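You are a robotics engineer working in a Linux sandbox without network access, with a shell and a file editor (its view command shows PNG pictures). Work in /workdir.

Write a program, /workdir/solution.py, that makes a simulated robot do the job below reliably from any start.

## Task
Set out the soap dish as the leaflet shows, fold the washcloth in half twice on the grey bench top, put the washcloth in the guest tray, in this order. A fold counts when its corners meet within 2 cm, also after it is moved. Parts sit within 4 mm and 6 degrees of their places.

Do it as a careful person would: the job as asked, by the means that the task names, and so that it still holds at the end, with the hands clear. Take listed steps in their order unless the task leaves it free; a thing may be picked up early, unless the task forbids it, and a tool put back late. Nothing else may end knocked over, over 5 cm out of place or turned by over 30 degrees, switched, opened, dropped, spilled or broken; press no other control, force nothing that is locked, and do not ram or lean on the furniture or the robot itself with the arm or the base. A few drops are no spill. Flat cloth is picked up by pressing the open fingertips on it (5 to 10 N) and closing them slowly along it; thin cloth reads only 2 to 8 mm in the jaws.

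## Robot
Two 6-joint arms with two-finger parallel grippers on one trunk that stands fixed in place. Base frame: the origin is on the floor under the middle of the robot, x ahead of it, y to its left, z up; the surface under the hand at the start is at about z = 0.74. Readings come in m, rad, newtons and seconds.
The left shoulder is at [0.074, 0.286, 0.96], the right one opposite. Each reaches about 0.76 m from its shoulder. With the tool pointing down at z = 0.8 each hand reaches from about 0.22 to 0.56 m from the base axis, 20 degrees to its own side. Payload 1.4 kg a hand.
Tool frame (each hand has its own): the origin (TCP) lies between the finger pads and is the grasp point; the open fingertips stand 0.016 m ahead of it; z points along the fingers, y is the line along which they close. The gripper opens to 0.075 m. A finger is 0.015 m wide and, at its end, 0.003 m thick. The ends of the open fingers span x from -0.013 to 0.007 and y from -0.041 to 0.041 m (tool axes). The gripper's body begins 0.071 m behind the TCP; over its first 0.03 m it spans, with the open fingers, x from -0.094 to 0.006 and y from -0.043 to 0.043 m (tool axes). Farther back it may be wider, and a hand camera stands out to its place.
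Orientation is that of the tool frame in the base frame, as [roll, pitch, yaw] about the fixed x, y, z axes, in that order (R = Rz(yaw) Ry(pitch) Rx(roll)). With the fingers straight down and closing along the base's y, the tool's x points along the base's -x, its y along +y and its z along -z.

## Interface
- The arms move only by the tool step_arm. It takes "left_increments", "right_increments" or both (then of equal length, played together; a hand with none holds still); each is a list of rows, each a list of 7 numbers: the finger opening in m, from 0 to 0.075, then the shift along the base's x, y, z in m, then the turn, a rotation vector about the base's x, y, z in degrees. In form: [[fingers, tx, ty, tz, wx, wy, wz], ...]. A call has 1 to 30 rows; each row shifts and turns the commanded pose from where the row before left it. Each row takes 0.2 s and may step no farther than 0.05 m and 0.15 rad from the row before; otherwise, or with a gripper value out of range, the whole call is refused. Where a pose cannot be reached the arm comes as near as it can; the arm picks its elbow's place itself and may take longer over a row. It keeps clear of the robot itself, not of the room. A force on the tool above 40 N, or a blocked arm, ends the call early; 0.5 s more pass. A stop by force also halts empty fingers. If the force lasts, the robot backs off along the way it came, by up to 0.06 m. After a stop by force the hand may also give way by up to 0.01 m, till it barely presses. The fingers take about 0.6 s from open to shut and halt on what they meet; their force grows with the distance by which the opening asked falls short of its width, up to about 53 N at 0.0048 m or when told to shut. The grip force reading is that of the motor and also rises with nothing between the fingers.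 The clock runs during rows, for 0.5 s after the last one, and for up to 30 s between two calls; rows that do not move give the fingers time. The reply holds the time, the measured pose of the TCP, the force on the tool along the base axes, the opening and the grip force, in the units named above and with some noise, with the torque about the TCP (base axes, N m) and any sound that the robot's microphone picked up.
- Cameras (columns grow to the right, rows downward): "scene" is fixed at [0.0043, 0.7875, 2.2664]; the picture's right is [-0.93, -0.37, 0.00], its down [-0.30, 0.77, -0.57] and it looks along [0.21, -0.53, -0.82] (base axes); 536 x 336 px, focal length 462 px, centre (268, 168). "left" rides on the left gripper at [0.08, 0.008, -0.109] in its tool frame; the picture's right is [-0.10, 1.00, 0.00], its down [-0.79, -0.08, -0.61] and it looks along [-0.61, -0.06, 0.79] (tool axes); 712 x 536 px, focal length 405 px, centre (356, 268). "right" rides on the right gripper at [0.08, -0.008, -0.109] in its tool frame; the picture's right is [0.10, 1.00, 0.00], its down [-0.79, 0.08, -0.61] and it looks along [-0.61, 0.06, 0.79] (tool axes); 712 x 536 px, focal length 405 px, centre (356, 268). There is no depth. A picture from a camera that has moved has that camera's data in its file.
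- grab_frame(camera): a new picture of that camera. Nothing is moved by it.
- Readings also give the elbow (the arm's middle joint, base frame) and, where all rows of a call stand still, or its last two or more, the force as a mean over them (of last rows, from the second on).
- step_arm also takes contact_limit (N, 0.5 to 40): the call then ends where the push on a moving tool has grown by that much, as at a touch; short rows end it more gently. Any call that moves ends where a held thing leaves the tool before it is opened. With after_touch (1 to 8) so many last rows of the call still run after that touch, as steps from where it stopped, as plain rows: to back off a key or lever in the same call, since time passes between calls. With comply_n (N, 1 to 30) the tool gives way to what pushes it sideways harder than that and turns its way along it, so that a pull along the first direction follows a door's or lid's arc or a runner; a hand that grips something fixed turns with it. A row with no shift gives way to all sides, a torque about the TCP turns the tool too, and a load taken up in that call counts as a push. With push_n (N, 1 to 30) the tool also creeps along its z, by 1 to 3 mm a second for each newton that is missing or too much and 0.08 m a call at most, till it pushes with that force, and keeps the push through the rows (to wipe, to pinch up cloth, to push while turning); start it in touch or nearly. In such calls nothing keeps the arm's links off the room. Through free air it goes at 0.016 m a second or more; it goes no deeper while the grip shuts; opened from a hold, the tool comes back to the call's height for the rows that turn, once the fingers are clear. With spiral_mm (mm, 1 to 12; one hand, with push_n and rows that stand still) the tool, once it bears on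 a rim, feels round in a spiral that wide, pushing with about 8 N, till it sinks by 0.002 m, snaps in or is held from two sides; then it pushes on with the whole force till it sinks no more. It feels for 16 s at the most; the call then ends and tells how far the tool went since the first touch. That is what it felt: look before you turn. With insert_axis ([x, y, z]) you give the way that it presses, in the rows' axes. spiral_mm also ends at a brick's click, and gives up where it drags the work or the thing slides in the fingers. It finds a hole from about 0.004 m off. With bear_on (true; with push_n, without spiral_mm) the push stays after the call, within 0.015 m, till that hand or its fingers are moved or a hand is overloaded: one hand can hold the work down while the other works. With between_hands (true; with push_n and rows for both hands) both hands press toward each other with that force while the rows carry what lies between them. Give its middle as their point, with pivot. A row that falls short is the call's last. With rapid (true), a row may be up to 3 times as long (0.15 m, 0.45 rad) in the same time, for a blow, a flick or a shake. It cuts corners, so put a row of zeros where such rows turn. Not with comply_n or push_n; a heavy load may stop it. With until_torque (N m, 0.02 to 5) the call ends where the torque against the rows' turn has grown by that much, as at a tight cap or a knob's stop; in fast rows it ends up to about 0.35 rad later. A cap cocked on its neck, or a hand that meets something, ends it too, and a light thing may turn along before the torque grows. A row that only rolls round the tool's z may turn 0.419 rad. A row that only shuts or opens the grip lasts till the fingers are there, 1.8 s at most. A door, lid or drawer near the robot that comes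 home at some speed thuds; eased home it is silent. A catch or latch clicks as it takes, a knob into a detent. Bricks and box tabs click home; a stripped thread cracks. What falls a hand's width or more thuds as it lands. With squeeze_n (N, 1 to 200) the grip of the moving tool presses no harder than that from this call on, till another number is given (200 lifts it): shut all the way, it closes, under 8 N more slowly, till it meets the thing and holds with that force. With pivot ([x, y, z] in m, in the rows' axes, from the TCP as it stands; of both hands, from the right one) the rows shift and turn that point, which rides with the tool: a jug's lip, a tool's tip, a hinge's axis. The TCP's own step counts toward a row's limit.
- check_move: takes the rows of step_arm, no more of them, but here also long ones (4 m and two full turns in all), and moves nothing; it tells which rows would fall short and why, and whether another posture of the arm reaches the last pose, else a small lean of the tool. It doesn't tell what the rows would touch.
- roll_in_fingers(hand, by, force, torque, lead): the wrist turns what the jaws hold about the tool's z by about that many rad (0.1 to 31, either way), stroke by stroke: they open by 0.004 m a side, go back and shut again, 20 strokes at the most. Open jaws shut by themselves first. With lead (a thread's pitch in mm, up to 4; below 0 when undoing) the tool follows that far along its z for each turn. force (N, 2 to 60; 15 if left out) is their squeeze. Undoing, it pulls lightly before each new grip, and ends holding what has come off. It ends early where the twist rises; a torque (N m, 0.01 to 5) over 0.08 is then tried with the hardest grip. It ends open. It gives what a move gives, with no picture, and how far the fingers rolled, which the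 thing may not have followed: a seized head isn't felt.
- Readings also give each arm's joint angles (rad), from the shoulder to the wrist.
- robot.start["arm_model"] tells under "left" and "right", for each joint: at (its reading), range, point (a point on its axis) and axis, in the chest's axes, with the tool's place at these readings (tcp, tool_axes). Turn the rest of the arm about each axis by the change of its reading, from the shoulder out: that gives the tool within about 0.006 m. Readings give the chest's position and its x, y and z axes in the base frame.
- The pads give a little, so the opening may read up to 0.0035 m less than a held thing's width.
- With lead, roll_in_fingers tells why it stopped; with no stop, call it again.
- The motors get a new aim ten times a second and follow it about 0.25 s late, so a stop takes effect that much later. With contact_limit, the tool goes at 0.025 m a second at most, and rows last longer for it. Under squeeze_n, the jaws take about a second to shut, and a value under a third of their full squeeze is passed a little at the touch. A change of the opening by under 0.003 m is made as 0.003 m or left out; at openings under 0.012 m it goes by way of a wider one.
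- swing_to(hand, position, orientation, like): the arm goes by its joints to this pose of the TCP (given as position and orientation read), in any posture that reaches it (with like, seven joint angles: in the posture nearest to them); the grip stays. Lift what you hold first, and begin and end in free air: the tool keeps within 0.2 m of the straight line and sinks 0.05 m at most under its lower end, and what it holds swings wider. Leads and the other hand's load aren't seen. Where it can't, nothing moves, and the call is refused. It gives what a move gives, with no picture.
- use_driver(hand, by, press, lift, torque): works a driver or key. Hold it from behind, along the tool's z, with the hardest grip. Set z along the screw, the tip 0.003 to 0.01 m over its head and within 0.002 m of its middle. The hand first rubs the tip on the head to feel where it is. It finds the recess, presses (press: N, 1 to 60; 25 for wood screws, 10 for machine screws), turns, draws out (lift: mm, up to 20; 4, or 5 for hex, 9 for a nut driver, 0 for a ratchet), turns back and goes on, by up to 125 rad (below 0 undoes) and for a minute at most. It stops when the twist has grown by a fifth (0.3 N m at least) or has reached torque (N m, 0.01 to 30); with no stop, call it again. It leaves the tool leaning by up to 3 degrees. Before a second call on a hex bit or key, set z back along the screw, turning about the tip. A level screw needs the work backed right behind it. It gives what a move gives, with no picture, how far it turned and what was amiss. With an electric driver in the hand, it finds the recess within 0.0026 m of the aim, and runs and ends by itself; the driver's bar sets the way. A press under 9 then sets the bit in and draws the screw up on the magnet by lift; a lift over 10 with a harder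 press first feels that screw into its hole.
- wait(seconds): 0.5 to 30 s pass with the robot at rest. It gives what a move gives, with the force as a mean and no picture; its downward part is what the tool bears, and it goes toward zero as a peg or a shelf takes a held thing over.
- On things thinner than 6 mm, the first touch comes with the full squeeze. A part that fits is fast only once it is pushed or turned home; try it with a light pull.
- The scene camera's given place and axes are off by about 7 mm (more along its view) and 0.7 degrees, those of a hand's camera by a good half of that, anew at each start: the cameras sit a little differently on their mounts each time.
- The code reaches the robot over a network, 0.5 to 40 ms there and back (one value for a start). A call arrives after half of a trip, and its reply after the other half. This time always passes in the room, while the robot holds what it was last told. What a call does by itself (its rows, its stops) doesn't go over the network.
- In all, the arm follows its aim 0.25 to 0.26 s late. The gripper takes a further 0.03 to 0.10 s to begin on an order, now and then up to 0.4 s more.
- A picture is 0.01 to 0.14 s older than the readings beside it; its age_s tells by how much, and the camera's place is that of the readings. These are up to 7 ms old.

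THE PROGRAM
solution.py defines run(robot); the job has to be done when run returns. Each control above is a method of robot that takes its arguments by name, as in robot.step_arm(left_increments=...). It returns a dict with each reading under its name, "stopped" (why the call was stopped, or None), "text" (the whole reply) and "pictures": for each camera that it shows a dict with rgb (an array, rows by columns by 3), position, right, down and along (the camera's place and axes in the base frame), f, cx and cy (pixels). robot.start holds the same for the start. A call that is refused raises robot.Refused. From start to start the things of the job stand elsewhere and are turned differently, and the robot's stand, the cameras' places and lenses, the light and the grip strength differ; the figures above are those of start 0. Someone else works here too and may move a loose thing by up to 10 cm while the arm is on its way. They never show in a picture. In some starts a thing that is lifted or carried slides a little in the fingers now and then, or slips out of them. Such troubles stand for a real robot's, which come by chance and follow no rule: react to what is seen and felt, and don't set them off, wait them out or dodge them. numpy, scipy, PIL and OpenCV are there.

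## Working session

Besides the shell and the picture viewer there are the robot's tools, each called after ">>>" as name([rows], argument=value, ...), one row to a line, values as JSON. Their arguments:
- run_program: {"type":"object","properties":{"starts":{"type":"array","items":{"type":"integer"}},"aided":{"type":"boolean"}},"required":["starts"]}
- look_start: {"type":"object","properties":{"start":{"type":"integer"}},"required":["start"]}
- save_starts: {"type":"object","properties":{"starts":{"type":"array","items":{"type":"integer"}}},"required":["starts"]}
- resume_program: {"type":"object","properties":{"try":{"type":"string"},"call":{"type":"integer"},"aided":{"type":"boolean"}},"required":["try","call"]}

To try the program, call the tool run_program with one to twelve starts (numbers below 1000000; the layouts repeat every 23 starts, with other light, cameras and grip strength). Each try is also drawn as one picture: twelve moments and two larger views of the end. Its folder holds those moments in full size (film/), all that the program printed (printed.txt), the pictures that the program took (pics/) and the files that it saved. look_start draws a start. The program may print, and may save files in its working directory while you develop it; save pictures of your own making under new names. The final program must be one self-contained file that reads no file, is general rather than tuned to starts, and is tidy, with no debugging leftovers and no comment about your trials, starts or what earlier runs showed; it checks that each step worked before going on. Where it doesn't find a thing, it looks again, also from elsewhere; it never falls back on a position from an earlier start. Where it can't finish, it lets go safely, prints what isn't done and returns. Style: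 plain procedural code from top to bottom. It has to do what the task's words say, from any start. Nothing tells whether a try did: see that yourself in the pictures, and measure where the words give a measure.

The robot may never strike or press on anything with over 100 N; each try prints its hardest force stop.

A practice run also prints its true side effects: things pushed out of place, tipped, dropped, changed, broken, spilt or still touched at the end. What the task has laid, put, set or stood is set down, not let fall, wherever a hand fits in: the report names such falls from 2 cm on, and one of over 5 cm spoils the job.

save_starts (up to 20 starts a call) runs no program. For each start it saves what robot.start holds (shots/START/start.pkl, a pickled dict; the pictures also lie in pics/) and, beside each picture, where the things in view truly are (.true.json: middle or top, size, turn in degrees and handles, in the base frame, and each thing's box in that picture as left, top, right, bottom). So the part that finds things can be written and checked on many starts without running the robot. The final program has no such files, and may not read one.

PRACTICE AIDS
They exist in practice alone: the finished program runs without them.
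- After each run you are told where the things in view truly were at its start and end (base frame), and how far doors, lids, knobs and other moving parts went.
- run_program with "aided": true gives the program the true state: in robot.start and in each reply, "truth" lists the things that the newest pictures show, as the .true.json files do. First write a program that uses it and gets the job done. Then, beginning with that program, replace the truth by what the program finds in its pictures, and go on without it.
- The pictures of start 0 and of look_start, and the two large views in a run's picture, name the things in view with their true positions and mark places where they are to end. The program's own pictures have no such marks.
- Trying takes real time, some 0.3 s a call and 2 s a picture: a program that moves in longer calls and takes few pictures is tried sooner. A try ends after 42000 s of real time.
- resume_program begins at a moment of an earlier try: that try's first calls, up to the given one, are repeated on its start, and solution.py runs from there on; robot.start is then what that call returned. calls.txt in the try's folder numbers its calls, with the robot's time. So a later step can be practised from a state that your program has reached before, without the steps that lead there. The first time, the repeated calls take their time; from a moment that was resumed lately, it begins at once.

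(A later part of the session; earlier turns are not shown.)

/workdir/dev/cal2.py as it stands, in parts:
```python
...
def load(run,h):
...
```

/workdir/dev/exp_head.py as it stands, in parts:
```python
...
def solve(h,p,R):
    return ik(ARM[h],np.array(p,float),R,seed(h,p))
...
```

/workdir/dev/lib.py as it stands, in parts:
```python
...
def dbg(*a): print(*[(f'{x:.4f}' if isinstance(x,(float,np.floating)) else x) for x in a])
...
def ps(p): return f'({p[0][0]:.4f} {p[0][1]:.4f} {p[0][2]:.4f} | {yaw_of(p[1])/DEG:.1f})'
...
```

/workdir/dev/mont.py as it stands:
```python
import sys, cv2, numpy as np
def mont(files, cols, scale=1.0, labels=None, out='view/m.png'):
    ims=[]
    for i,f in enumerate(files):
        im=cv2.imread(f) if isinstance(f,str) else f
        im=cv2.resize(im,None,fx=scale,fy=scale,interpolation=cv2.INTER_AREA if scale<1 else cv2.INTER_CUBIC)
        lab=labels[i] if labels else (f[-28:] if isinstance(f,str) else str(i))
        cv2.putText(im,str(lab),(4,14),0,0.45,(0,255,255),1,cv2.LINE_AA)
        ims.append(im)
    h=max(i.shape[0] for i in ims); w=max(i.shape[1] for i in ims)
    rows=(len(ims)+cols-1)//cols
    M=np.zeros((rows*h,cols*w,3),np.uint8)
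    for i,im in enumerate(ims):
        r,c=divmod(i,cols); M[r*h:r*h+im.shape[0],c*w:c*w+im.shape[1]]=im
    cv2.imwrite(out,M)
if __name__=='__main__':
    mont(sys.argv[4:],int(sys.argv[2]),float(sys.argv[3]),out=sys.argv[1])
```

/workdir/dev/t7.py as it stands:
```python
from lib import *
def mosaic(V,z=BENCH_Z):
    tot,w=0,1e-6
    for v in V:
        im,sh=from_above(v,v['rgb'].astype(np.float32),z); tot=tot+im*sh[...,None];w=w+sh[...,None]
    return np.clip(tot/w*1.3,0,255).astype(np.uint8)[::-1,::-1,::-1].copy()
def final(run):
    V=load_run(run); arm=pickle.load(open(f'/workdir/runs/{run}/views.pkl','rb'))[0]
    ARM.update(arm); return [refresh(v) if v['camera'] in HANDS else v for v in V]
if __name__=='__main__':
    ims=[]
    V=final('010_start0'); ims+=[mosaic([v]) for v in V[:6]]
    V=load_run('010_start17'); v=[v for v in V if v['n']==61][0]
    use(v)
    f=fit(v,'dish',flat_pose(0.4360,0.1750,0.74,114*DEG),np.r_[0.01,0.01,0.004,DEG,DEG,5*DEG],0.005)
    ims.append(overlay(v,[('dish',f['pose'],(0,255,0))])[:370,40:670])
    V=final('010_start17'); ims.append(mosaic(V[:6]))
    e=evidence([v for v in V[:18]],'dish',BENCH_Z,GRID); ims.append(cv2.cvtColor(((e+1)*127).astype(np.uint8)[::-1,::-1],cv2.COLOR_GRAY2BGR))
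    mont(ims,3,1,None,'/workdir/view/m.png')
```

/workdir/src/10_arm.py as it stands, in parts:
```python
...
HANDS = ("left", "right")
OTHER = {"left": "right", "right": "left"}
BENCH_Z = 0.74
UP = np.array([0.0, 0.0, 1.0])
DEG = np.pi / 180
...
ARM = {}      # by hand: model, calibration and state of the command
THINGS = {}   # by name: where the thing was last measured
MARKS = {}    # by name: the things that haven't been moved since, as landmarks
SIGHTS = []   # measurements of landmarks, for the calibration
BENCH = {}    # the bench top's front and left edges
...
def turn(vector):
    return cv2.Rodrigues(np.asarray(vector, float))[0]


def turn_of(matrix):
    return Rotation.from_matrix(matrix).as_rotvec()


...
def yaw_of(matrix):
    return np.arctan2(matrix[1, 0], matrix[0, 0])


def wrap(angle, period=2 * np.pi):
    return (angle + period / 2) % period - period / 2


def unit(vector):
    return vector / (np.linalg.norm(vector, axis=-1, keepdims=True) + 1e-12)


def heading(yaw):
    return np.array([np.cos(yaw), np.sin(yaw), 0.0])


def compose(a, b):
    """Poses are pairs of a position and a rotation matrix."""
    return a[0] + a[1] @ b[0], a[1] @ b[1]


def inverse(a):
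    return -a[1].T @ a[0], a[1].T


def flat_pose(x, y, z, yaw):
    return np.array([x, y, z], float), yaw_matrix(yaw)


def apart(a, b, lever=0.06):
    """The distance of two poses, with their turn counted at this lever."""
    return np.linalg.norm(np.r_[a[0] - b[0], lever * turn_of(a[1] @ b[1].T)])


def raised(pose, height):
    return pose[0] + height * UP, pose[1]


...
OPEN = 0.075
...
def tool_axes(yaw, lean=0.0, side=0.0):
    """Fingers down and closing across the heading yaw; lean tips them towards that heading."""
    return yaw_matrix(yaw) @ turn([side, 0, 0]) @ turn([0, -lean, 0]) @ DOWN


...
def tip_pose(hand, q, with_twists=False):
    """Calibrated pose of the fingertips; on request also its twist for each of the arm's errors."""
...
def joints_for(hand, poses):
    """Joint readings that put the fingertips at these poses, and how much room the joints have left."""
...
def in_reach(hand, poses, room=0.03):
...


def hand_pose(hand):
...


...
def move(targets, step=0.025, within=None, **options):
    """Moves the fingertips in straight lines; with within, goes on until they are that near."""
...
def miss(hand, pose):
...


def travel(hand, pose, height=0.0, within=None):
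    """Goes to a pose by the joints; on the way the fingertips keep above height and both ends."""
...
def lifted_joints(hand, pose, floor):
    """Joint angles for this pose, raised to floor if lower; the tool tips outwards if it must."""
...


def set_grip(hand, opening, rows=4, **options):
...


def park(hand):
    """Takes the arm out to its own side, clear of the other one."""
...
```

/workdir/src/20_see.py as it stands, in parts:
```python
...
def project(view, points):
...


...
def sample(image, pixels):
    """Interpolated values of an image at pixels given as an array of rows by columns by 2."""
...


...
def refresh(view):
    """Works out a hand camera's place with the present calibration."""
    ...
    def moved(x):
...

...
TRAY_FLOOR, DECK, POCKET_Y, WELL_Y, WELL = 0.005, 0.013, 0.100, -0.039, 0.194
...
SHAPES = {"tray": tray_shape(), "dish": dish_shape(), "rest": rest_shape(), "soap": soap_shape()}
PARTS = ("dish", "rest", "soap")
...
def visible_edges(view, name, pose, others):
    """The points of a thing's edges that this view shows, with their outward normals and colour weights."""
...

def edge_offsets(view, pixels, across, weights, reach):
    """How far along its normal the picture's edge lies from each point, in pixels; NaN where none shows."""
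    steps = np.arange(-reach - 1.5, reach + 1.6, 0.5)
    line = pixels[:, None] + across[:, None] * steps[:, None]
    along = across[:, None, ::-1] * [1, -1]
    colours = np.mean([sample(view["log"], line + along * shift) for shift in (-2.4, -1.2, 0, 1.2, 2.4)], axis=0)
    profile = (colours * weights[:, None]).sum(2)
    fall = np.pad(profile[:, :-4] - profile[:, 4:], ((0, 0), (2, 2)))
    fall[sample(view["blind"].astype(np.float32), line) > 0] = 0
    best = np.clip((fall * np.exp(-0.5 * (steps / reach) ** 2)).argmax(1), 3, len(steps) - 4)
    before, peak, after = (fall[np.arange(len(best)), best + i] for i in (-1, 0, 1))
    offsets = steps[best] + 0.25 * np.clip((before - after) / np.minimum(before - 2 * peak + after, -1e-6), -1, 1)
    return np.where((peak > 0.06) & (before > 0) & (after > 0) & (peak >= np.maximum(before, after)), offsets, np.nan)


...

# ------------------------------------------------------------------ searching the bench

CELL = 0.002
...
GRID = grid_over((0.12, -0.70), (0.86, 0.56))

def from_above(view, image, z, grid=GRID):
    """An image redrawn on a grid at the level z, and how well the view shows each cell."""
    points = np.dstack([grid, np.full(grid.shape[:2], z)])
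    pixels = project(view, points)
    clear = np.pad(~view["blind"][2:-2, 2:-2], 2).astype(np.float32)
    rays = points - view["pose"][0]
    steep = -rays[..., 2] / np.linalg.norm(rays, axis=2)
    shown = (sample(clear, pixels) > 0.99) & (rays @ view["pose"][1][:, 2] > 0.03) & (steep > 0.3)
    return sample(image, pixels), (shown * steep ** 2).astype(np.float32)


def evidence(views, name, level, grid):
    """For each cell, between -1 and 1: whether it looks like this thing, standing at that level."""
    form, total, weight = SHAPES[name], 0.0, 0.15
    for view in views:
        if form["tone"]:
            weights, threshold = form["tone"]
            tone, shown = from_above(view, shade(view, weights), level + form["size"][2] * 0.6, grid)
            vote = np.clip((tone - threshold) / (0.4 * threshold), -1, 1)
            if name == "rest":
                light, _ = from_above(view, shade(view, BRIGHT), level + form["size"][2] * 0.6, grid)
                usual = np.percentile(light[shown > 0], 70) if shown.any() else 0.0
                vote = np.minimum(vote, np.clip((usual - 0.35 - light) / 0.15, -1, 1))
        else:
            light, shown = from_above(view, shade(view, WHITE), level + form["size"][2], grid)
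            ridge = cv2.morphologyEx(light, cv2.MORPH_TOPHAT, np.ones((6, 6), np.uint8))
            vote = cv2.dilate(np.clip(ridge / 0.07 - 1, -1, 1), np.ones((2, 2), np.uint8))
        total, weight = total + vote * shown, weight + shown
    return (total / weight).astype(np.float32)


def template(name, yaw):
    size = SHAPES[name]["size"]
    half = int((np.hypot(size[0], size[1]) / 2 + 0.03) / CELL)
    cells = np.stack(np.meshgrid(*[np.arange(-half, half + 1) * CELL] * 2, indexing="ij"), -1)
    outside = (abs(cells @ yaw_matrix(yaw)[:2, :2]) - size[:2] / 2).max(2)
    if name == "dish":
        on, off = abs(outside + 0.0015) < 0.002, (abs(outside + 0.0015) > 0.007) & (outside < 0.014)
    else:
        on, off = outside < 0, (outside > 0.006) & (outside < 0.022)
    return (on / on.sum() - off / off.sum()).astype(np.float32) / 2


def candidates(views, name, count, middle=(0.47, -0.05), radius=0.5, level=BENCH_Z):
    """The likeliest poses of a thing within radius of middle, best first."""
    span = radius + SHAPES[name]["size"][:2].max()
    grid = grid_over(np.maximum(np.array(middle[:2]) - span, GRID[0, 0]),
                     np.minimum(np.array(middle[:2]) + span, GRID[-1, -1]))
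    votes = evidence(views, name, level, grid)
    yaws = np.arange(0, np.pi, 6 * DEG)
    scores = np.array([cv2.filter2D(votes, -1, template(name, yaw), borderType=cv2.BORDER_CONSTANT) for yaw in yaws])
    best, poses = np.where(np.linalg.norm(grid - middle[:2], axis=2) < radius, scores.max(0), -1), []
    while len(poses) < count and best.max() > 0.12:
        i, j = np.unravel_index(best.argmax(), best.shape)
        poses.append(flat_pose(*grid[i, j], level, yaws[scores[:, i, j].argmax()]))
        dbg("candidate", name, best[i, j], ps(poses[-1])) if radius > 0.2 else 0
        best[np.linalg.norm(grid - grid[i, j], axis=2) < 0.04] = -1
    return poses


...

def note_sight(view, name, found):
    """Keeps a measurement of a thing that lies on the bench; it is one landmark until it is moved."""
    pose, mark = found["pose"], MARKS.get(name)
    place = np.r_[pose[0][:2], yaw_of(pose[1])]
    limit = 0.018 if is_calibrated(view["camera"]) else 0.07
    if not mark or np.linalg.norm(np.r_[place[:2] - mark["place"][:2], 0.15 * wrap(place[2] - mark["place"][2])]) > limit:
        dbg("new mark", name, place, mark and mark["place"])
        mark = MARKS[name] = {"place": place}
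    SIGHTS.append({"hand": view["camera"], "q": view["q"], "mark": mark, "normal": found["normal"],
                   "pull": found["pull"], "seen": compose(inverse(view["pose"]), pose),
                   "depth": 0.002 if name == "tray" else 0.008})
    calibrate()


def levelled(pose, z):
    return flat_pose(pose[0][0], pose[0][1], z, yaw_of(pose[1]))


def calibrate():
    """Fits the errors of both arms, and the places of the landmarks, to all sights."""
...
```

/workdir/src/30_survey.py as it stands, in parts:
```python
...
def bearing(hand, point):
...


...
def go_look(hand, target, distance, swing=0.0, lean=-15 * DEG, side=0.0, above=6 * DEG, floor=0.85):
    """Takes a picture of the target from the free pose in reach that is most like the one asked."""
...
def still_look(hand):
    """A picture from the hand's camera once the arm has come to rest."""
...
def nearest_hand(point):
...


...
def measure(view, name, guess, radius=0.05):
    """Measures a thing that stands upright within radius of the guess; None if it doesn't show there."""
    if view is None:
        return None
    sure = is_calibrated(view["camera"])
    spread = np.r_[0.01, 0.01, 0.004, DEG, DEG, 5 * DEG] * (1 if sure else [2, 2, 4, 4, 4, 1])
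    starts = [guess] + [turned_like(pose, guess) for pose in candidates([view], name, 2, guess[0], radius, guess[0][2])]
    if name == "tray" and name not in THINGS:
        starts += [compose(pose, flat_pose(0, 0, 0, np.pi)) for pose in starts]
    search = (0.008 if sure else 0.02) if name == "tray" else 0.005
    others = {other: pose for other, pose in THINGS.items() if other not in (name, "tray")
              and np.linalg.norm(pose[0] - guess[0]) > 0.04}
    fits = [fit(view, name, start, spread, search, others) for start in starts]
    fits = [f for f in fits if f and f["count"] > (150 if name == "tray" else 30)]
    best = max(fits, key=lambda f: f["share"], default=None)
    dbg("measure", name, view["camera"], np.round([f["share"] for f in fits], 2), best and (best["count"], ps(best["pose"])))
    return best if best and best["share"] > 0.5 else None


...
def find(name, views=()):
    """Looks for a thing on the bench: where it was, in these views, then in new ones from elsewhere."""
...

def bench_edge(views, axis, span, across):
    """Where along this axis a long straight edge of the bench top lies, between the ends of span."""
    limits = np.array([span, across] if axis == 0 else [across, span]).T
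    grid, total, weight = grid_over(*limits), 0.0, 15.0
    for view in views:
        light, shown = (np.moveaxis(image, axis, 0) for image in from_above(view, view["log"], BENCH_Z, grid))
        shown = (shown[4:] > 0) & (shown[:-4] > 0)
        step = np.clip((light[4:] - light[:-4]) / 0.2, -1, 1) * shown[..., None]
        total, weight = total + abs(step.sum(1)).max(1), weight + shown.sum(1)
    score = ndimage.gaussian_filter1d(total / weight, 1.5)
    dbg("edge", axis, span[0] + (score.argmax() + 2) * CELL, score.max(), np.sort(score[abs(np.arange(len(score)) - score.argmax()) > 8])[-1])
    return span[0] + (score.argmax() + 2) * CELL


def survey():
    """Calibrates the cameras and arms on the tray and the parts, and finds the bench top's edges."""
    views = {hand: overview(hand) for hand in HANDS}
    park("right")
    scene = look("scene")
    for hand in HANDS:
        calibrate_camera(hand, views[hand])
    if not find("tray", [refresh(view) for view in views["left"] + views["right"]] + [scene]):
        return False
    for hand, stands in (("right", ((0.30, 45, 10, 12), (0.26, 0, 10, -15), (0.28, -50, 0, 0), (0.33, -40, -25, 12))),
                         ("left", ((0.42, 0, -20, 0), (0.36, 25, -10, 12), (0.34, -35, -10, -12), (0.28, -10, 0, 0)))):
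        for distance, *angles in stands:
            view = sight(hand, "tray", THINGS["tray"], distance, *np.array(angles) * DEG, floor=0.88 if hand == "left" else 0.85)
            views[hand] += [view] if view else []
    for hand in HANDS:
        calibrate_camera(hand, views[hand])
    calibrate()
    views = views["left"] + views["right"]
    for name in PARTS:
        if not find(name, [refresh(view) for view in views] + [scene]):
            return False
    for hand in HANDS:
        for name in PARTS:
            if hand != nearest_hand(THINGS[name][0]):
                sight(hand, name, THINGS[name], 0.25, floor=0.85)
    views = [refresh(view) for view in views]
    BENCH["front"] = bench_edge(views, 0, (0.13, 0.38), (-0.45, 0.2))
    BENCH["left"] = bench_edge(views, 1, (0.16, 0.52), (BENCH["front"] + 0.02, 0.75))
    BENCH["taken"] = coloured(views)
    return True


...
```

View /workdir/view/m.png

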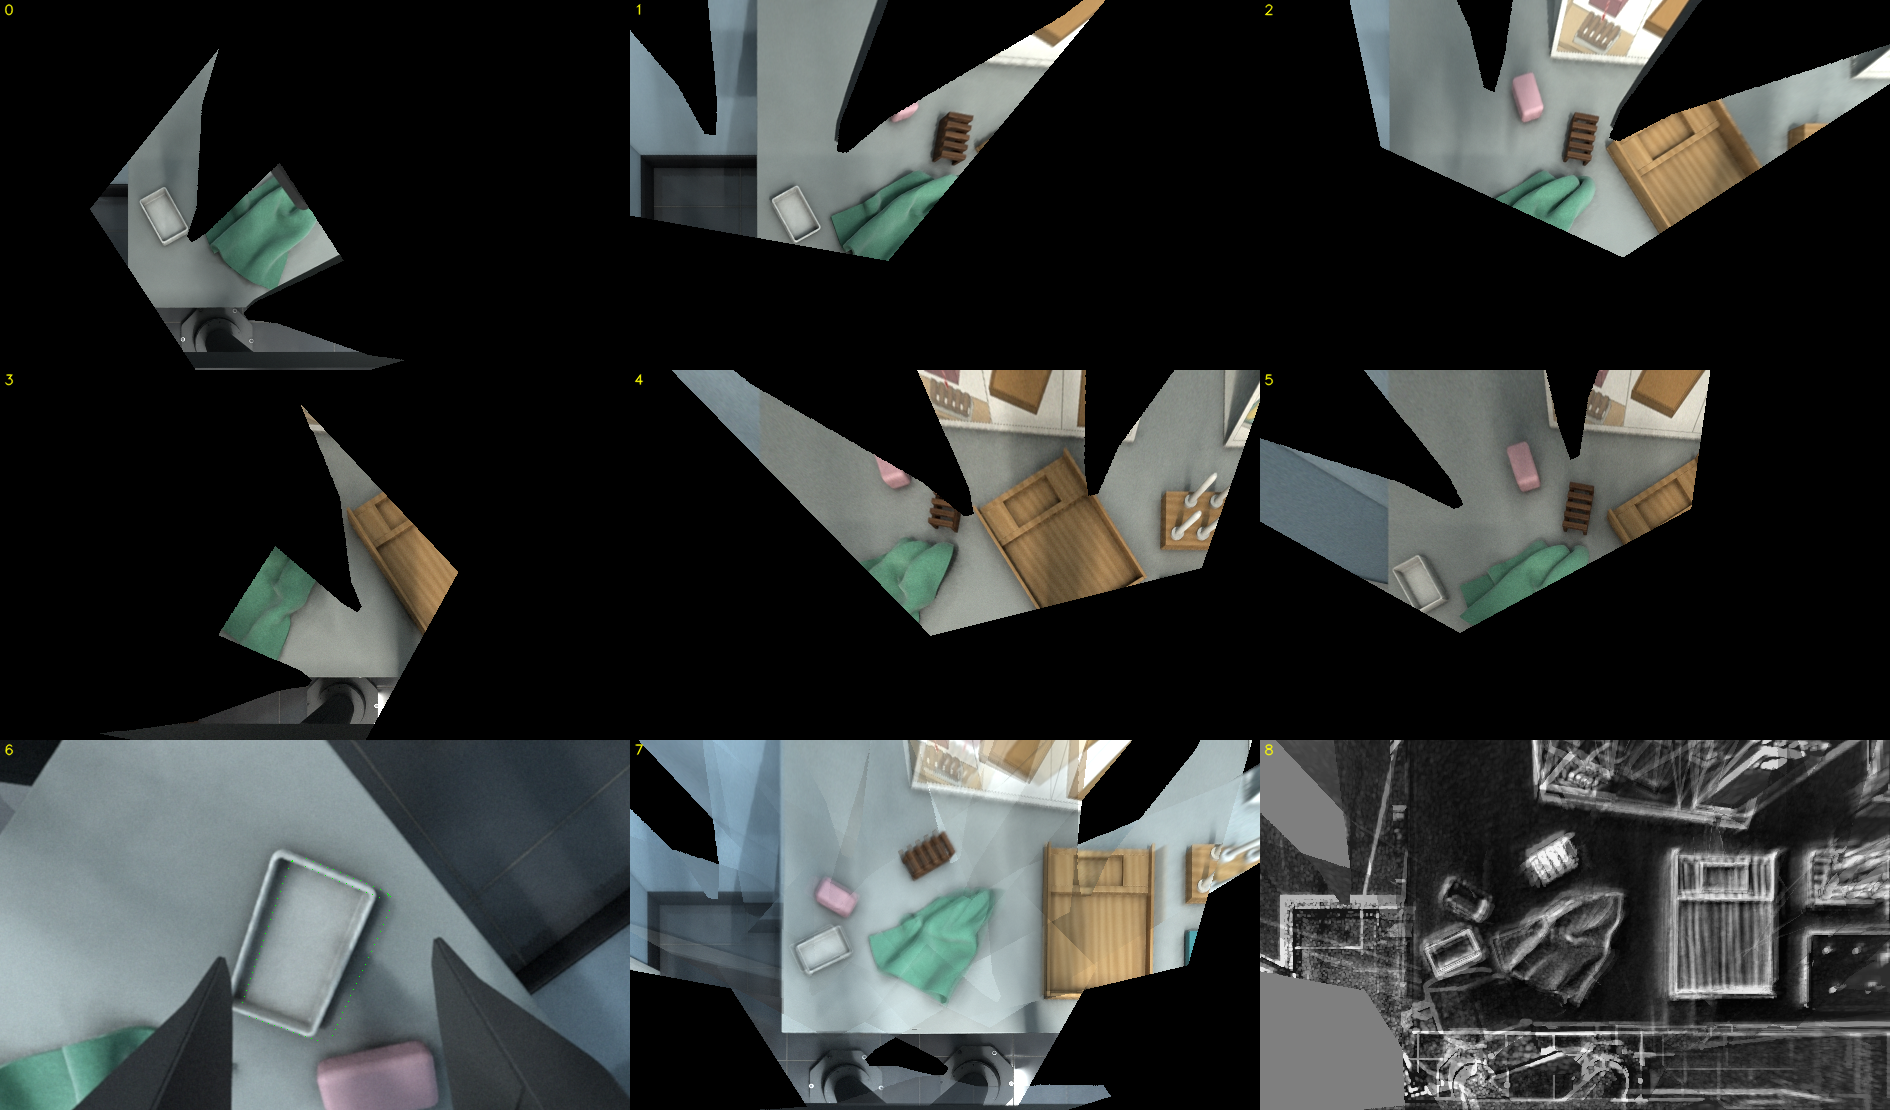

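```bash
cd /workdir; python3 - <<'EOF'
s=open('src/20_see.py').read()
a=s.index("def edge_offsets(")
b=s.index("# ------------------------------------------------------------------ searching the bench")
s=s[:a]+'''def edge_profiles(view, name, pose, others, reach):
    """For each visible edge point: how sharply the thing's colour ends along its normal, in steps of half
    a pixel, and how many pixels the point moves that way when the thing shifts or turns."""
    points, normals, weights = visible_edges(view, name, pose, others)
    if len(points) < 15:
        return None
    pixels = project(view, points)
    across = (project(view, points + 1e-4 * normals) - pixels) / 1e-4
    levers, directions = (points - pose[0]) @ pose[1], normals @ pose[1]
    slopes = np.c_[directions, np.cross(levers, directions)] * np.linalg.norm(across, axis=1)[:, None]
    steps = np.arange(-reach - 1.5, reach + 1.6, 0.5)
    line = pixels[:, None] + unit(across)[:, None] * steps[:, None]
    along = unit(across)[:, None, ::-1] * [1, -1]
    colours = np.mean([sample(view["log"], line + along * shift) for shift in (-2.4, -1.2, 0, 1.2, 2.4)], axis=0)
    profile = (colours * weights[:, None]).sum(2)
    fall = np.pad(profile[:, :-4] - profile[:, 4:], ((0, 0), (2, 2)))
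    fall[sample(view["blind"].astype(np.float32), line) > 0] = 0
    return steps, fall, slopes


def edge_offsets(steps, fall, reach):
    """How far from each point the picture's edge lies, in pixels; NaN where none shows."""
    best = np.clip((fall * np.exp(-0.5 * (steps / reach) ** 2)).argmax(1), 3, len(steps) - 4)
    before, peak, after = (fall[np.arange(len(best)), best + i] for i in (-1, 0, 1))
    offsets = steps[best] + 0.25 * np.clip((before - after) / np.minimum(before - 2 * peak + after, -1e-6), -1, 1)
    return np.where((peak > 0.06) & (before > 0) & (after > 0) & (peak >= np.maximum(before, after)), offsets, np.nan)


def best_shift(view, name, pose, spread, search, others):
    """Tries all small shifts and level turns of a thing, and gives the pose at which most edges meet."""
    sight = (pose[0] - view["pose"][0]) @ pose[1]
    edges = edge_profiles(view, name, pose, others, 1.5 * search * view["f"] / np.linalg.norm(sight) + 8)
    if not edges:
        return pose
    steps, fall, slopes = edges
    shifts = np.linspace(-search, search, 17)
    x, y, depth, yaw = (a.ravel() for a in np.meshgrid(shifts, shifts, np.linspace(-2, 2, 5) * spread[2],
                                                       np.linspace(-5, 5, 9) * DEG))
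    moves = np.c_[np.c_[x, y, 0 * x] + np.outer(depth, sight / max(abs(sight[2]), 0.6 * np.linalg.norm(sight))),
                  np.outer(yaw, Z)]
    index = np.clip(np.round((moves @ slopes.T - steps[0]) * 2).astype(int), 0, len(steps) - 1)
    best = moves[np.tanh(fall / 0.2)[np.arange(len(fall)), index].sum(1).argmax()]
    return compose(pose, (best[:3], turn(best[3:])))


def fit(view, name, pose, spread, search=0.006, others=None):
    """Lays a thing's edges on those of the picture, starting from a pose that is known to about spread
    (shift and turn in its own axes). Gives the pose, the share of edge points that fit and their normal
    equations, or None if too little of it shows."""
    prior, others, reach = pose, others or {}, 3.5
    if name == "tray":
        reach = max(reach, search * view["f"] / np.linalg.norm(pose[0] - view["pose"][0]))
    else:
        pose = best_shift(view, name, pose, spread, search, others)
    for reach in [max(2.5, reach * 0.7 ** i) for i in range(3 + int(np.log(reach / 2.5) / 0.357))]:
        edges = edge_profiles(view, name, pose, others, reach)
        if not edges:
            return None
        offsets = edge_offsets(*edges[:2], reach)
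        found = ~np.isnan(offsets)
        offsets, slopes = offsets[found], edges[2][found]
        away = np.r_[pose[1].T @ (pose[0] - prior[0]), turn_of(prior[1].T @ pose[1])]
        step = np.zeros(6)
        for width in np.array([1.0, 0.5, 0.3, 0.25, 0.25]) * reach:
            weight = 1 / (1 + ((offsets - slopes @ step) / width) ** 2) ** 2 / max(1.0, reach / 4) ** 2
            normal = slopes.T @ (slopes * weight[:, None])
            step = np.linalg.solve(normal + np.diag(spread ** -2.0), slopes.T @ (weight * offsets) - away / spread ** 2)
        pose = compose(pose, (step[:3], turn(step[3:])))
    rest = offsets - slopes @ step
    near = abs(rest) < np.maximum(1.0, 0.0005 * np.linalg.norm(slopes[:, :3], axis=1))
    return {"pose": pose, "share": near.sum() / len(found), "count": len(found),
            "normal": normal, "pull": slopes.T @ (weight * rest)}


'''+s[b:]
s=s.replace('''def evidence(views, name, level, grid):''','''def colourful(view):
    """How far each pixel's colour is from the bench top's grey."""
    tint = cv2.blur(view["log"] - view["log"].mean(2, keepdims=True), (3, 3))
    some = tint[::4, ::4][~view["blind"][::4, ::4]]
    return np.linalg.norm(tint - np.median(some[np.linalg.norm(some, axis=1) <= np.percentile(np.linalg.norm(some, axis=1), 40)], axis=0), axis=2)


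def evidence(views, name, level, grid):''')
s=s.replace('''            vote = cv2.dilate(np.clip(ridge / 0.07 - 1, -1, 1), np.ones((2, 2), np.uint8))
''','''            vote = cv2.dilate(np.clip(ridge / 0.07 - 1, -1, 1), np.ones((3, 3), np.uint8))
            vote[from_above(view, colourful(view), level + form["size"][2], grid)[0] > 0.15] = -1
''')
s=s.replace("on, off = abs(outside + 0.0015) < 0.002, (abs(outside + 0.0015) > 0.007) & (outside < 0.014)","on, off = abs(outside + 0.0015) < 0.002, (abs(outside + 0.0015) > 0.009) & (outside < 0.018)")
s=s.replace('''    best, poses = np.where(np.linalg.norm(grid - middle[:2], axis=2) < radius, scores.max(0), -1), []
''','''    allowed = (np.linalg.norm(grid - middle[:2], axis=2) < radius) & (bench_margin(grid) > 0)
    best, poses = np.where(allowed, scores.max(0), -1), []
''')
s=s.replace('''def from_above(view''','''def bench_margin(points):
    """How far these points lie inside the bench top's front and left edges."""
    return np.minimum(points[..., 0] - BENCH.get("front", 0.0), BENCH.get("left", 1.0) - points[..., 1])


def from_above(view''')
a=s.index("def note_sight(")
b=s.index("def levelled(")
s=s[:a]+'''def note_sight(view, name, found):
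    """Keeps a measurement of a thing that lies on the bench; it is one landmark until it is moved."""
    fresh = {"place": np.r_[found["pose"][0][:2], yaw_of(found["pose"][1])]}
    sight = {"hand": view["camera"], "q": view["q"], "mark": MARKS.setdefault(name, fresh),
             "normal": found["normal"], "pull": found["pull"], "seen": compose(inverse(view["pose"]), found["pose"]),
             "depth": 0.002 if name == "tray" else 0.008}
    SIGHTS.append(sight)
    calibrate()
    if sight["misfit"] > 40:
        dbg("new mark", name, sight["misfit"], fresh["place"], MARKS[name]["place"])
        sight["mark"] = MARKS[name] = fresh
        calibrate()


'''+s[b:]
open('src/20_see.py','w').write(s)

s=open('src/30_survey.py').read()
a=s.index("def bench_edge(")
b=s.index("def survey(")
s=s[:a]+'''def bench_edge(views, axis, inner, outer, across):
    """The first long straight edge of the grey top on the way from inner to outer along this axis."""
    along = np.arange(inner, outer, np.sign(outer - inner) * CELL)
    grid = np.stack(np.meshgrid(along, np.arange(*across, CELL), indexing="ij"), -1)[..., ::1 - 2 * axis]
    total, weight = 0.0, 15.0
    for view in views:
        light, shown = from_above(view, view["log"], BENCH_Z, grid)
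        grey = from_above(view, colourful(view), BENCH_Z, grid)[0] < 0.12
        shown = (shown[4:] > 0) & (shown[:-4] > 0) & grey[:-4]
        step = np.clip((light[4:] - light[:-4]) / 0.2, -1, 1) * shown[..., None]
        total, weight = total + abs(step.sum(1)).max(1), weight + shown.sum(1)
    score = ndimage.gaussian_filter1d(total / weight, 1.5)
    peaks = (score == ndimage.maximum_filter1d(score, 15)) & (score > 0.65 * score.max())
    dbg("edge", axis, along[2:-2][peaks], score[peaks], score[:max(1, peaks.argmax() - 8)].max())
    return along[2 + peaks.argmax()]


'''+s[b:]
s=s.replace('''    views = views["left"] + views["right"]
    for name in PARTS:
        if not find(name, [refresh(view) for view in views] + [scene]):
            return False
''','''    views = views["left"] + views["right"]
    map_bench(views)
    for name in PARTS:
        if not find(name, [refresh(view) for view in views] + [scene]):
            return False
''')
a=s.index('''    views = [refresh(view) for view in views]
    BENCH["front"]''')
s=s[:a]+'''    map_bench(views)
    return True
'''
s=s.replace('''def survey(''','''def map_bench(views):
    """Notes the bench top's edges, and the cells on which something coloured lies."""
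    total, weight = 0.0, 0.01
    for view in views:
        colour, shown = from_above(refresh(view), colourful(view), BENCH_Z + 0.005)
        total, weight = total + shown * (colour > 0.15), weight + shown
    BENCH["taken"] = total / weight > 0.6
    BENCH["front"] = bench_edge(views, 0, 0.38, 0.12, (-0.45, 0.2))
    BENCH["left"] = bench_edge(views, 1, 0.15, 0.55, (BENCH["front"] + 0.02, 0.75))


def survey(''')
s=s.replace('''    search = (0.008 if sure else 0.02) if name == "tray" else 0.005''','''    search = 0.02 if name == "tray" and not sure else 0.007''')
open('src/30_survey.py','w').write(s)
EOF
cd dev; cat > t8.py <<'EOF'
from t7 import *
import lib
for run in ['010_start0','010_start4','010_start15','010_start17']:
    V=final(run); BENCH.clear()
    T=V[-1]['true']; b=V[-1]['truth']['grey bench top top']['top']
    H=[v for v in V[:17] if v['camera'] in HANDS]
    print(run,b[0]-.34,b[1]+.74,ps(T['dish']))
    map_bench(H)
    candidates(H+[V[6]],'dish',3)
    st=pickle.load(open(f'/workdir/runs/{run}/state_survey.pkl','rb')); SIGHTS.extend(st[3])
    for name in PARTS:
        for v in V[17:]:
            if v['camera'] in HANDS and np.linalg.norm(v['pose'][0]-st[1][name][0])<0.4 and (abs(project(v,st[1][name][0])-[356,230])<[100,80]).all():
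                g=compose(st[1][name],flat_pose(0.004,-0.004,0,3*DEG)); measure(v,name,g)
EOF
python3 t8.py
```

```text
010_start0 0.24499999999999994 0.29 (0.4130 0.2240 0.7400 | -151.0)
edge 0 [0.246 0.152 0.126] [0.3855 0.4174 0.3901] 0.1309
edge 1 [0.304] [0.7302] 0.1101
candidate dish 0.4903 (0.4260 0.2290 0.7400 | 30.0)
candidate dish 0.2986 (0.2740 0.3030 0.7400 | 12.0)
candidate dish 0.2611 (0.2580 -0.0070 0.7400 | 90.0)
measure dish left [0.95 0.95 0.28] (95, '(0.4215 0.2308 0.7395 | 29.0)')
measure dish left [0.87 0.85 0.23] (86, '(0.4209 0.2296 0.7388 | 29.3)')
measure dish right [0.9  0.9  0.39] (107, '(0.4218 0.2265 0.7429 | 29.0)')
measure rest right [0.67 0.66 0.32] (150, '(0.5766 -0.0785 0.7370 | 170.0)')
measure rest right [0.61 0.6  0.36] (146, '(0.5738 -0.0788 0.7398 | 169.6)')
measure rest left [0.79 0.74 0.37] (108, '(0.5748 -0.0831 0.7360 | 169.2)')
measure soap left [0.92 0.9  0.06] (50, '(0.6499 0.0248 0.7409 | 17.6)')
measure soap left [0.86 0.94 0.18] (50, '(0.6508 0.0284 0.7412 | 17.1)')
measure soap right [0.86 0.82 0.22] (50, '(0.6516 0.0230 0.7436 | 18.1)')
010_start4 0.24499999999999994 0.33999999999999997 (0.5660 -0.0430 0.7400 | 47.0)
edge 0 [0.224 0.126] [0.4807 0.4659] 0.2206
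edge 1 [0.358 0.544] [0.786  0.7653] 0.2042
candidate dish 0.5326 (0.5560 -0.0410 0.7400 | 48.0)
candidate dish 0.3368 (0.7340 0.0570 0.7400 | 162.0)
candidate dish 0.3241 (0.3940 -0.4750 0.7400 | 90.0)
measure dish right [0.94 0.93 0.26] (107, '(0.5612 -0.0363 0.7416 | 47.0)')
measure dish right [0.85 0.84 0.25] (107, '(0.5622 -0.0392 0.7419 | 46.9)')
measure dish left [0.45 0.66 0.23] (95, '(0.5559 -0.0400 0.7422 | 46.3)')
measure rest left [0.39 0.57 0.25] (138, '(0.6639 0.2309 0.7362 | 85.9)')
measure rest left [0.45 0.73 0.07] (130, '(0.6617 0.2362 0.7387 | 86.3)')
measure rest right [0.91 0.81 0.18] (82, '(0.6642 0.2528 0.7390 | 87.3)')
measure soap left [0.62 0.7  0.05] (50, '(0.2936 0.2833 0.7423 | 73.7)')
measure soap left [0.76 0.72 0.14] (50, '(0.2943 0.2822 0.7408 | 73.9)')
measure soap right [0.72 0.76 0.22] (50, '(0.2890 0.2794 0.7453 | 73.9)')
010_start15 0.24499999999999994 0.24 (0.3810 0.1510 0.7400 | -165.0)
edge 0 [0.234 0.142] [0.4967 0.5604] 0.1594
edge 1 [0.256 0.496 0.516] [0.793  0.6919 0.7226] 0.1680
candidate dish 0.5012 (0.3880 0.1570 0.7400 | 12.0)
candidate dish 0.2800 (0.7160 -0.1190 0.7400 | 90.0)
candidate dish 0.2531 (0.6620 -0.1850 0.7400 | 90.0)
measure dish left [0.94 0.94 0.25] (94, '(0.3837 0.1586 0.7405 | 15.3)')
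measure dish left [0.92 0.93 0.21] (86, '(0.3841 0.1579 0.7399 | 15.2)')
measure dish right [0.89 0.87 0.25] (107, '(0.3836 0.1566 0.7416 | 15.1)')
measure rest left [0.82 0.8  0.29] (80, '(0.7101 0.0807 0.7362 | 2.3)')
measure rest left [0.79 0.79 0.45] (98, '(0.7073 0.0852 0.7378 | 2.4)')
measure rest right [0.86 0.88 0.32] (80, '(0.7109 0.0866 0.7388 | 2.1)')
measure soap left [0.94 0.82 0.06] (50, '(0.5144 0.1468 0.7418 | 76.5)')
measure soap left [0.88 0.86 0.14] (50, '(0.5138 0.1448 0.7400 | 76.3)')
measure soap right [0.84 0.8  0.12] (50, '(0.5129 0.1465 0.7427 | 76.5)')
010_start17 0.295 0.24 (0.4410 0.1670 0.7400 | -65.0)
edge 0 [0.276 0.128] [0.5929 0.5874] 0.1930
edge 1 [0.256 0.498 0.52 ] [0.8201 0.5866 0.6601] 0.1289
candidate dish 0.4776 (0.4340 0.1710 0.7400 | 114.0)
candidate dish 0.2586 (0.2960 -0.0450 0.7400 | 90.0)
candidate dish 0.2416 (0.3800 -0.5050 0.7400 | 0.0)
measure dish left [0.74 0.66 0.11] (80, '(0.4305 0.1732 0.7409 | 114.8)')
measure dish left [0.7  0.72 0.13] (81, '(0.4306 0.1733 0.7409 | 114.8)')
measure dish left [0.79 0.76 0.08] (86, '(0.4303 0.1732 0.7409 | 114.7)')
measure dish left [0.9  0.93 0.17] (87, '(0.4298 0.1733 0.7396 | 115.1)')
measure dish right [0.86 0.84 0.32] (107, '(0.4313 0.1729 0.7415 | 115.3)')
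measure rest right [0.84 0.84 0.26] (135, '(0.6206 -0.0322 0.7386 | 120.5)')
measure rest right [0.67 0.63 0.34] (137, '(0.6207 -0.0326 0.7401 | 120.2)')
measure rest left [0.77 0.75 0.3 ] (81, '(0.6231 -0.0374 0.7338 | 119.9)')
measure soap left [0.74 0.82 0.22] (50, '(0.5333 0.1482 0.7402 | 59.8)')
measure soap left [0.76 0.8  0.06] (50, '(0.5334 0.1487 0.7398 | 60.1)')
measure soap right [0.82 0.84 0.08] (50, '(0.5347 0.1447 0.7431 | 60.1)')
```

```bash
cd /workdir; cat > src/40_parts.py <<'EOF'


# ------------------------------------------------------------------ choosing how to take a part

LEANS = np.arange(-20, 36, 5) * DEG
GRIP_HEIGHT = {"dish": 0.007, "rest": 0.011, "soap": 0.009}   # of the fingertips above a part's foot
SEAT = {"dish": TRAY_FLOOR, "rest": TRAY_FLOOR + 0.003, "soap": TRAY_FLOOR + 0.025}   # its foot in the tray
RIM = {"dish": DECK, "rest": TRAY_FLOOR + 0.018, "soap": TRAY_FLOOR + 0.025}          # what it has to clear


def grip_on(name, lean, flip=0.0, side=0.0):
    """The fingertips' pose in a part's own frame."""
    return (GRIP_HEIGHT[name] + 0.007 * abs(np.sin(lean))) * UP, tool_axes(flip, lean, side)


def grip_costs(hand, name, poses, sides=(0,)):
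    """For each pose of a part and each lean: the cost of the best grip in reach, and its flip and side tilt."""
    choices = np.array([(flip, side * DEG) for flip in (0, np.pi) for side in sides])
    grips = [grip_on(name, lean, *choice) for lean in LEANS for choice in choices]
    tips = [compose(pose, grip) for pose in poses for grip in grips]
    room = np.minimum(joints_for(hand, tips)[1], joints_for(hand, [raised(tip, 0.035) for tip in tips])[1])
    room = room.reshape(len(poses), len(LEANS), len(choices))
    costs = (abs(choices[:, 1]) / (2 * DEG) + ((LEANS[:, None] - 5 * DEG) / (22 * DEG)) ** 2
             + np.where(room > 0.015, 0.1 / (abs(room) + 0.05), np.inf))
    return costs.min(2), choices[costs.argmin(2)]


def clearance(without):
    """For each cell of the grid, how far it is to the bench's edges and to all things but this one."""
    free = ~BENCH["taken"] & (bench_margin(GRID) > -0.015)
    for name, (position, axes) in THINGS.items():
        if name != without:
            free &= (abs((GRID - position[:2]) @ axes[:2, :2]) > SHAPES[name]["size"][:2] / 2).any(2)
    return ndimage.distance_transform_edt(free) * CELL


def seat_of(name, tray):
    return compose(tray, flat_pose(0, POCKET_Y, SEAT[name], 0))


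def plan_carry(name):
    """The hand and lean for a part, and the free spot to take it to first if it can't go to the tray at once."""
    sides = (0, -3, 3, -6, 6)
    take = {hand: grip_costs(hand, name, [THINGS[name]], sides)[0][0] for hand in HANDS}
    put = grip_costs("right", name, [seat_of(name, THINGS["tray"])], sides + (-9, 9))[0][0]
    plans = [((take["right"] + put).min(), "right", LEANS[(take["right"] + put).argmin()], None)]
    free = clearance(name)[::10, ::10]
    cells = GRID[::10, ::10]
    near = (free > 0.055) & (cells[..., 0] < 0.58) & (cells[..., 1] > THINGS["tray"][0][1])
    near &= np.linalg.norm(cells - ARM["right"]["point"][0][:2], axis=2) < 0.62
    spots = [flat_pose(*cell, BENCH_Z, yaw) for cell in cells[near] for yaw in np.arange(0, np.pi, 15 * DEG)]
    if spots and plans[0][0] > 5:
        there = {hand: grip_costs(hand, name, spots)[0] for hand in HANDS}
        onwards = (there["right"] + put).min(1) + np.repeat(0.1 / np.minimum(free[near], 0.08), 12)
        for hand in HANDS:
            costs = take[hand] + there[hand] + onwards[:, None]
            spot, lean = np.unravel_index(costs.argmin(), costs.shape)
            plans.append((costs.min() + 2, hand, LEANS[lean], spots[spot]))
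    cost, *plan = min(plans, key=lambda plan: plan[0])
    dbg("plan", name, [(round(p[0], 1), p[1], round(p[2] / DEG), p[3] and ps(p[3])) for p in plans])
    return plan if np.isfinite(cost) else None


# ------------------------------------------------------------------ moving a part

def part_opening(name):
    return min(OPEN, SHAPES[name]["size"][1] + 0.02)


def holds(hand, name):
    return abs(ARM[hand]["width"] - SHAPES[name]["size"][1] + 0.001) < 0.006


def take_part(hand, name, lean, side_tilts=(0, -3, 3, -6, 6)):
    """Grips a part and lifts it a little. Gives its pose in the hand, or None."""
    pose = THINGS[name]
    flip, side = grip_costs(hand, name, [pose], side_tilts)[1][0, abs(LEANS - lean).argmin()]
    grip = grip_on(name, lean, flip, side)
    park(OTHER[hand])
    ARM[hand]["grip"] = part_opening(name)
    travel(hand, raised(compose(pose, grip), 0.045), 0.85)
    for height in (0.022, 0.0):
        found = measure(still_look(hand), name, pose, 0.02)
        if not found or apart(found["pose"], pose) > 0.025:
            return back_off(hand)
        pose = levelled(found["pose"], found["pose"][0][2])
        dbg("take", name, ps(pose), "hand", ps(hand_pose(hand)))
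        move({hand: raised(compose(pose, grip), height)}, 0.008, 0.0015)
    MARKS.pop(name, None)
    dbg("grip at", (hand_pose(hand)[0] - compose(pose, grip)[0]) * 1000, miss(hand, compose(pose, grip)))
    set_grip(hand, 0.0, 8, squeeze_n=25)
    dbg("width", ARM[hand]["width"])
    if not holds(hand, name):
        return let_go(hand, name)
    held = inverse(compose(compose(inverse(pose), hand_pose(hand)), (np.zeros(3), np.eye(3))))
    move({hand: raised(hand_pose(hand), 0.03)}, 0.01)
    upright = inverse(grip_on(name, lean, flip))
    return part_in_hand(still_look(hand), name, (held[0] * [1, 0, 1], upright[1])) or let_go(hand, name)


def part_in_hand(view, name, held):
    """Measures anew how a part lies in the hand; None if it is gone."""
    spread = np.r_[0.005, 0.003, 0.003, 1.5 * DEG, 5 * DEG, 2 * DEG]
    if not holds(view["camera"], name):
        return None
    starts = [compose(view["hand"], held)]
    for shift, pitch in ((0, 0), (-0.01, 0), (0.01, 0), (0, -0.2), (0, 0.2)):
        starts.append(compose(starts[0], (shift * X, turn(pitch * Y))))
        found = fit(view, name, starts[-1], spread, 0.005)
        dbg("held", name, found and (round(found["share"], 2), found["count"], compose(inverse(starts[0]), found["pose"])[0] * 1000, turn_of(starts[0][1].T @ found["pose"][1]) / DEG))
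        if found and found["share"] > 0.5:
            return compose(inverse(view["hand"]), found["pose"])
    return held


def back_off(hand, height=0.05):
    move({hand: tip_pose(hand, lifted_joints(hand, hand_pose(hand), hand_pose(hand)[0][2] + height))}, 0.012)


def let_go(hand, name):
    """Opens the fingers just enough, and draws them up."""
    set_grip(hand, min(OPEN, SHAPES[name]["size"][1] + 0.012), 4)
    back_off(hand)


def hand_for(hand, goal, held):
    """The fingertips' pose that puts the held part at the goal, tipped sideways if it is out of reach otherwise."""
    for side in (0, -2, 2, -4, 4, -6, 6, -9, 9):
        tipped = goal[0] + 0.029 * abs(side) * DEG * UP, goal[1] @ turn(side * DEG * X)
        pose = compose(tipped, inverse(held))
        if in_reach(hand, [pose, raised(pose, 0.02)], 0.005):
            return pose
    return None


def carry(hand, name, held, goal, height):
    """Takes the held part to this height over the goal, turned the way that is in reach. Gives that goal."""
    goals = [goal, compose(goal, flat_pose(0, 0, 0, np.pi))]
    goal = max(goals, key=lambda pose: joints_for(hand, [compose(pose, inverse(held))])[1][0]
               + (hand_for(hand, pose, held) is not None) + (abs(wrap(yaw_of(compose(pose, inverse(held))[1]) + np.pi - bearing(hand, pose[0]))) < 2.1))
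    pose = hand_for(hand, goal, held) or compose(goal, inverse(held))
    travel(hand, raised(pose, height), 0.825)
    return goal


def set_on_bench(hand, name, held, spot):
    spot = carry(hand, name, held, spot, 0.02)
    held = part_in_hand(still_look(hand), name, held)
    if held:
        move({hand: raised(compose(spot, inverse(held)), -0.004)}, 0.005, touching=True)
        THINGS[name] = spot
    let_go(hand, name)


def draw_nearer(name):
    """Slides a part that is out of reach towards the nearest arm, with the shut fingertips on its top."""
    hand, (position, axes) = nearest_hand(THINGS[name][0]), THINGS[name]
    yaw, size = bearing(hand, position), SHAPES[name]["size"]
    spot = position - axes[:, 0] * 0.4 * size[0] * (axes[:, 0] @ heading(yaw)) * 0.8
    spot[2] += 0.003 if name == "dish" else size[2]
    lean = next((lean for lean in np.arange(20, 50, 3) * DEG
                 if in_reach(hand, [(spot + 0.03 * UP, tool_axes(yaw, lean))], 0.05)), 50 * DEG)
    park(OTHER[hand])
    pose = spot + 0.007 * np.sin(lean) * UP, tool_axes(yaw, lean)
    ARM[hand]["grip"] = OPEN
    travel(hand, raised(pose, 0.045), 0.85)
    found = measure(still_look(hand), name, THINGS[name], 0.02)
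    if not found:
        return back_off(hand)
    pose = pose[0] + found["pose"][0] - position, pose[1]
    set_grip(hand, 0.0, 4, squeeze_n=25)
    move({hand: raised(pose, 0.01)}, 0.01, 0.002)
    move({hand: raised(pose, -0.008)}, 0.005, touching=True)
    free = clearance(name)

    def room(way):
        i, j = ((position - 0.06 * heading(way))[:2] - GRID[0, 0]) // CELL
        return min(free[int(i), int(j)], 0.05) - 0.02 * abs(way - yaw)

    way = max(yaw + np.arange(-50, 51, 10) * DEG, key=room)
    dbg("draw", name, hand, lean / DEG, (way - yaw) / DEG, ps(hand_pose(hand)), pose[0])
    move({hand: (pose[0] - 0.06 * heading(way) - 0.008 * UP, pose[1])}, 0.005, touching=True)
    dbg("drawn", ps(hand_pose(hand)))
    back_off(hand)
    set_grip(hand, OPEN, 3)
    MARKS.pop(name, None)
    THINGS[name] = position - 0.05 * heading(way), axes


def placed_parts(name, tray):
    """Where the parts that come before this one sit."""
    return {part: seat_of(part, tray) for part in PARTS[:PARTS.index(name)]}


def tray_in_view(view, guess, others, spread=1.0):
    found = fit(view, "tray", guess, spread * np.r_[0.003, 0.003, 0.002, 0.5 * DEG, 0.5 * DEG, 0.7 * DEG], 0.005 * spread, others)
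    dbg("tray in view", found and (round(found["share"], 2), found["count"], compose(inverse(guess), found["pose"])[0] * 1000, turn_of(guess[1].T @ found["pose"][1]) / DEG))
    return found["pose"] if found and found["share"] > 0.45 and found["count"] > 40 else None


def set_in_tray(hand, name, held):
    """Lines the held part up with its seat in pictures that show both, then lowers it and lets go."""
    tray = THINGS["tray"]
    lift = RIM[name] - SEAT[name]
    flip = compose(inverse(seat_of(name, tray)), carry(hand, name, held, seat_of(name, tray), lift + 0.035))
    for attempt, height in enumerate((0.012, 0.004, 0.004, 0.004, 0.004, 0.004)):
        view = still_look(hand)
        held = part_in_hand(view, name, held)
        if not held:
            return let_go(hand, name)
        part = compose(view["hand"], held)
        seen = tray_in_view(view, tray, {name: part} | placed_parts(name, tray), 2.0 if attempt == 0 else 0.5)
        if not seen and attempt == 0:
            back_off(hand)
            if not find("tray"):
                return None
            return set_in_tray(hand, name, held)
        tray = seen or tray
        goal = compose(seat_of(name, tray), flip)
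        off = compose(inverse(goal), part)
        dbg("off", off[0] * 1000, turn_of(off[1]) / DEG)
        pose = hand_for(hand, goal, held) or compose(goal, inverse(held))
        if attempt > 1 and np.linalg.norm(np.r_[off[0][:2], 0.04 * yaw_of(off[1])]) < (0.001 if name == "dish" else 0.0018):
            break
        move({hand: raised(pose, lift + height)}, 0.008, 0.001)
    move({hand: raised(pose, -0.002)}, 0.003, touching=True)
    off = compose(inverse(goal), compose(hand_pose(hand), held))
    dbg("lowered", off[0] * 1000, turn_of(off[1]) / DEG)
    view = still_look(hand)
    let_go(hand, name)
    THINGS[name] = goal


def is_seated(name):
    """Looks whether a part sits in its place, and notes where it is if it shows there."""
    tray = THINGS["tray"]
    view = go_look("right", seat_of(name, tray)[0], 0.24, lean=-20 * DEG, floor=0.83)
    tray = view and tray_in_view(view, tray, {name: seat_of(name, tray)} | placed_parts(name, tray), 2.0)
    if not tray:
        return False
    goal = seat_of(name, tray)
    found = fit(view, name, goal, np.r_[0.004, 0.004, 0.004, 4 * DEG, 4 * DEG, 4 * DEG], 0.007)
    off = compose(inverse(goal), found["pose"])
    dbg("seated", name, found["share"], found["count"], off[0] * 1000, turn_of(off[1]) / DEG)
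    return True


def set_out(name):
    """Brings a part to its place in the tray, by way of a nearer spot if need be."""
    for _ in range(6):
        if not find(name):
            return False
        plan = plan_carry(name)
        if not plan:
            draw_nearer(name)
            continue
        hand, lean, spot = plan
        held = take_part(hand, name, lean)
        if held and spot:
            set_on_bench(hand, name, held, spot)
        elif held:
            set_in_tray(hand, name, held)
            if is_seated(name):
                return True
    return False
EOF
cat > dev/t9.py <<'EOF'
from lib import *
import time
for run in ['010_start0','010_start4','010_start15','010_start17']:
    st=pickle.load(open(f'/workdir/runs/{run}/state_survey.pkl','rb')); ARM.update(st[0]);THINGS.update(st[1]);BENCH.update(st[4])
    if BENCH['front']<0.17: BENCH['front']=0.245
    for n in PARTS:
        t=time.time();plan_carry(n);print(round(time.time()-t,1))
EOF
cd dev; python3 t9.py
```

```text
plan dish [(np.float64(8.0), 'right', 35, None), (np.float64(4.4), 'left', 5, '(0.3200 -0.1000 0.7400 | 30.0)'), (np.float64(12.0), 'right', 35, '(0.3600 -0.1400 0.7400 | 90.0)')]
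0.4
plan rest [(np.float64(1.6), 'right', 20, None)]
0.1
plan soap [(np.float64(inf), 'right', -20, None), (np.float64(inf), 'left', -20, '(0.3000 -0.2200 0.7400 | 0.0)'), (np.float64(inf), 'right', -20, '(0.3000 -0.2200 0.7400 | 0.0)')]
0.3
plan dish [(np.float64(1.4), 'right', 20, None)]
0.1
plan rest [(np.float64(inf), 'right', -20, None), (np.float64(inf), 'left', -20, '(0.2800 -0.2800 0.7400 | 0.0)'), (np.float64(inf), 'right', -20, '(0.2800 -0.2800 0.7400 | 0.0)')]
0.2
plan soap [(np.float64(4.1), 'right', 35, None)]
0.1
plan dish [(np.float64(1.6), 'right', 20, None)]
0.1
plan rest [(np.float64(inf), 'right', -20, None), (np.float64(inf), 'left', -20, '(0.3000 -0.2400 0.7400 | 0.0)'), (np.float64(inf), 'right', -20, '(0.3000 -0.2400 0.7400 | 0.0)')]
0.3
plan soap [(np.float64(7.3), 'right', 35, None), (np.float64(4.2), 'left', 5, '(0.3000 -0.1400 0.7400 | 30.0)'), (np.float64(10.8), 'right', 35, '(0.3600 -0.1800 0.7400 | 135.0)')]
0.3
plan dish [(np.float64(7.4), 'right', -20, None), (np.float64(4.5), 'left', 5, '(0.3400 0.1200 0.7400 | 150.0)'), (np.float64(10.9), 'right', -20, '(0.3400 -0.1800 0.7400 | 105.0)')]
0.3
plan rest [(np.float64(inf), 'right', -20, None), (np.float64(inf), 'left', -20, '(0.3200 -0.2000 0.7400 | 0.0)'), (np.float64(inf), 'right', -20, '(0.3200 -0.2000 0.7400 | 0.0)')]
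0.2
plan soap [(np.float64(inf), 'right', -20, None), (np.float64(5.8), 'left', 5, '(0.3400 0.1200 0.7400 | 150.0)'), (np.float64(inf), 'right', -20, '(0.3200 -0.2000 0.7400 | 0.0)')]
0.3
```

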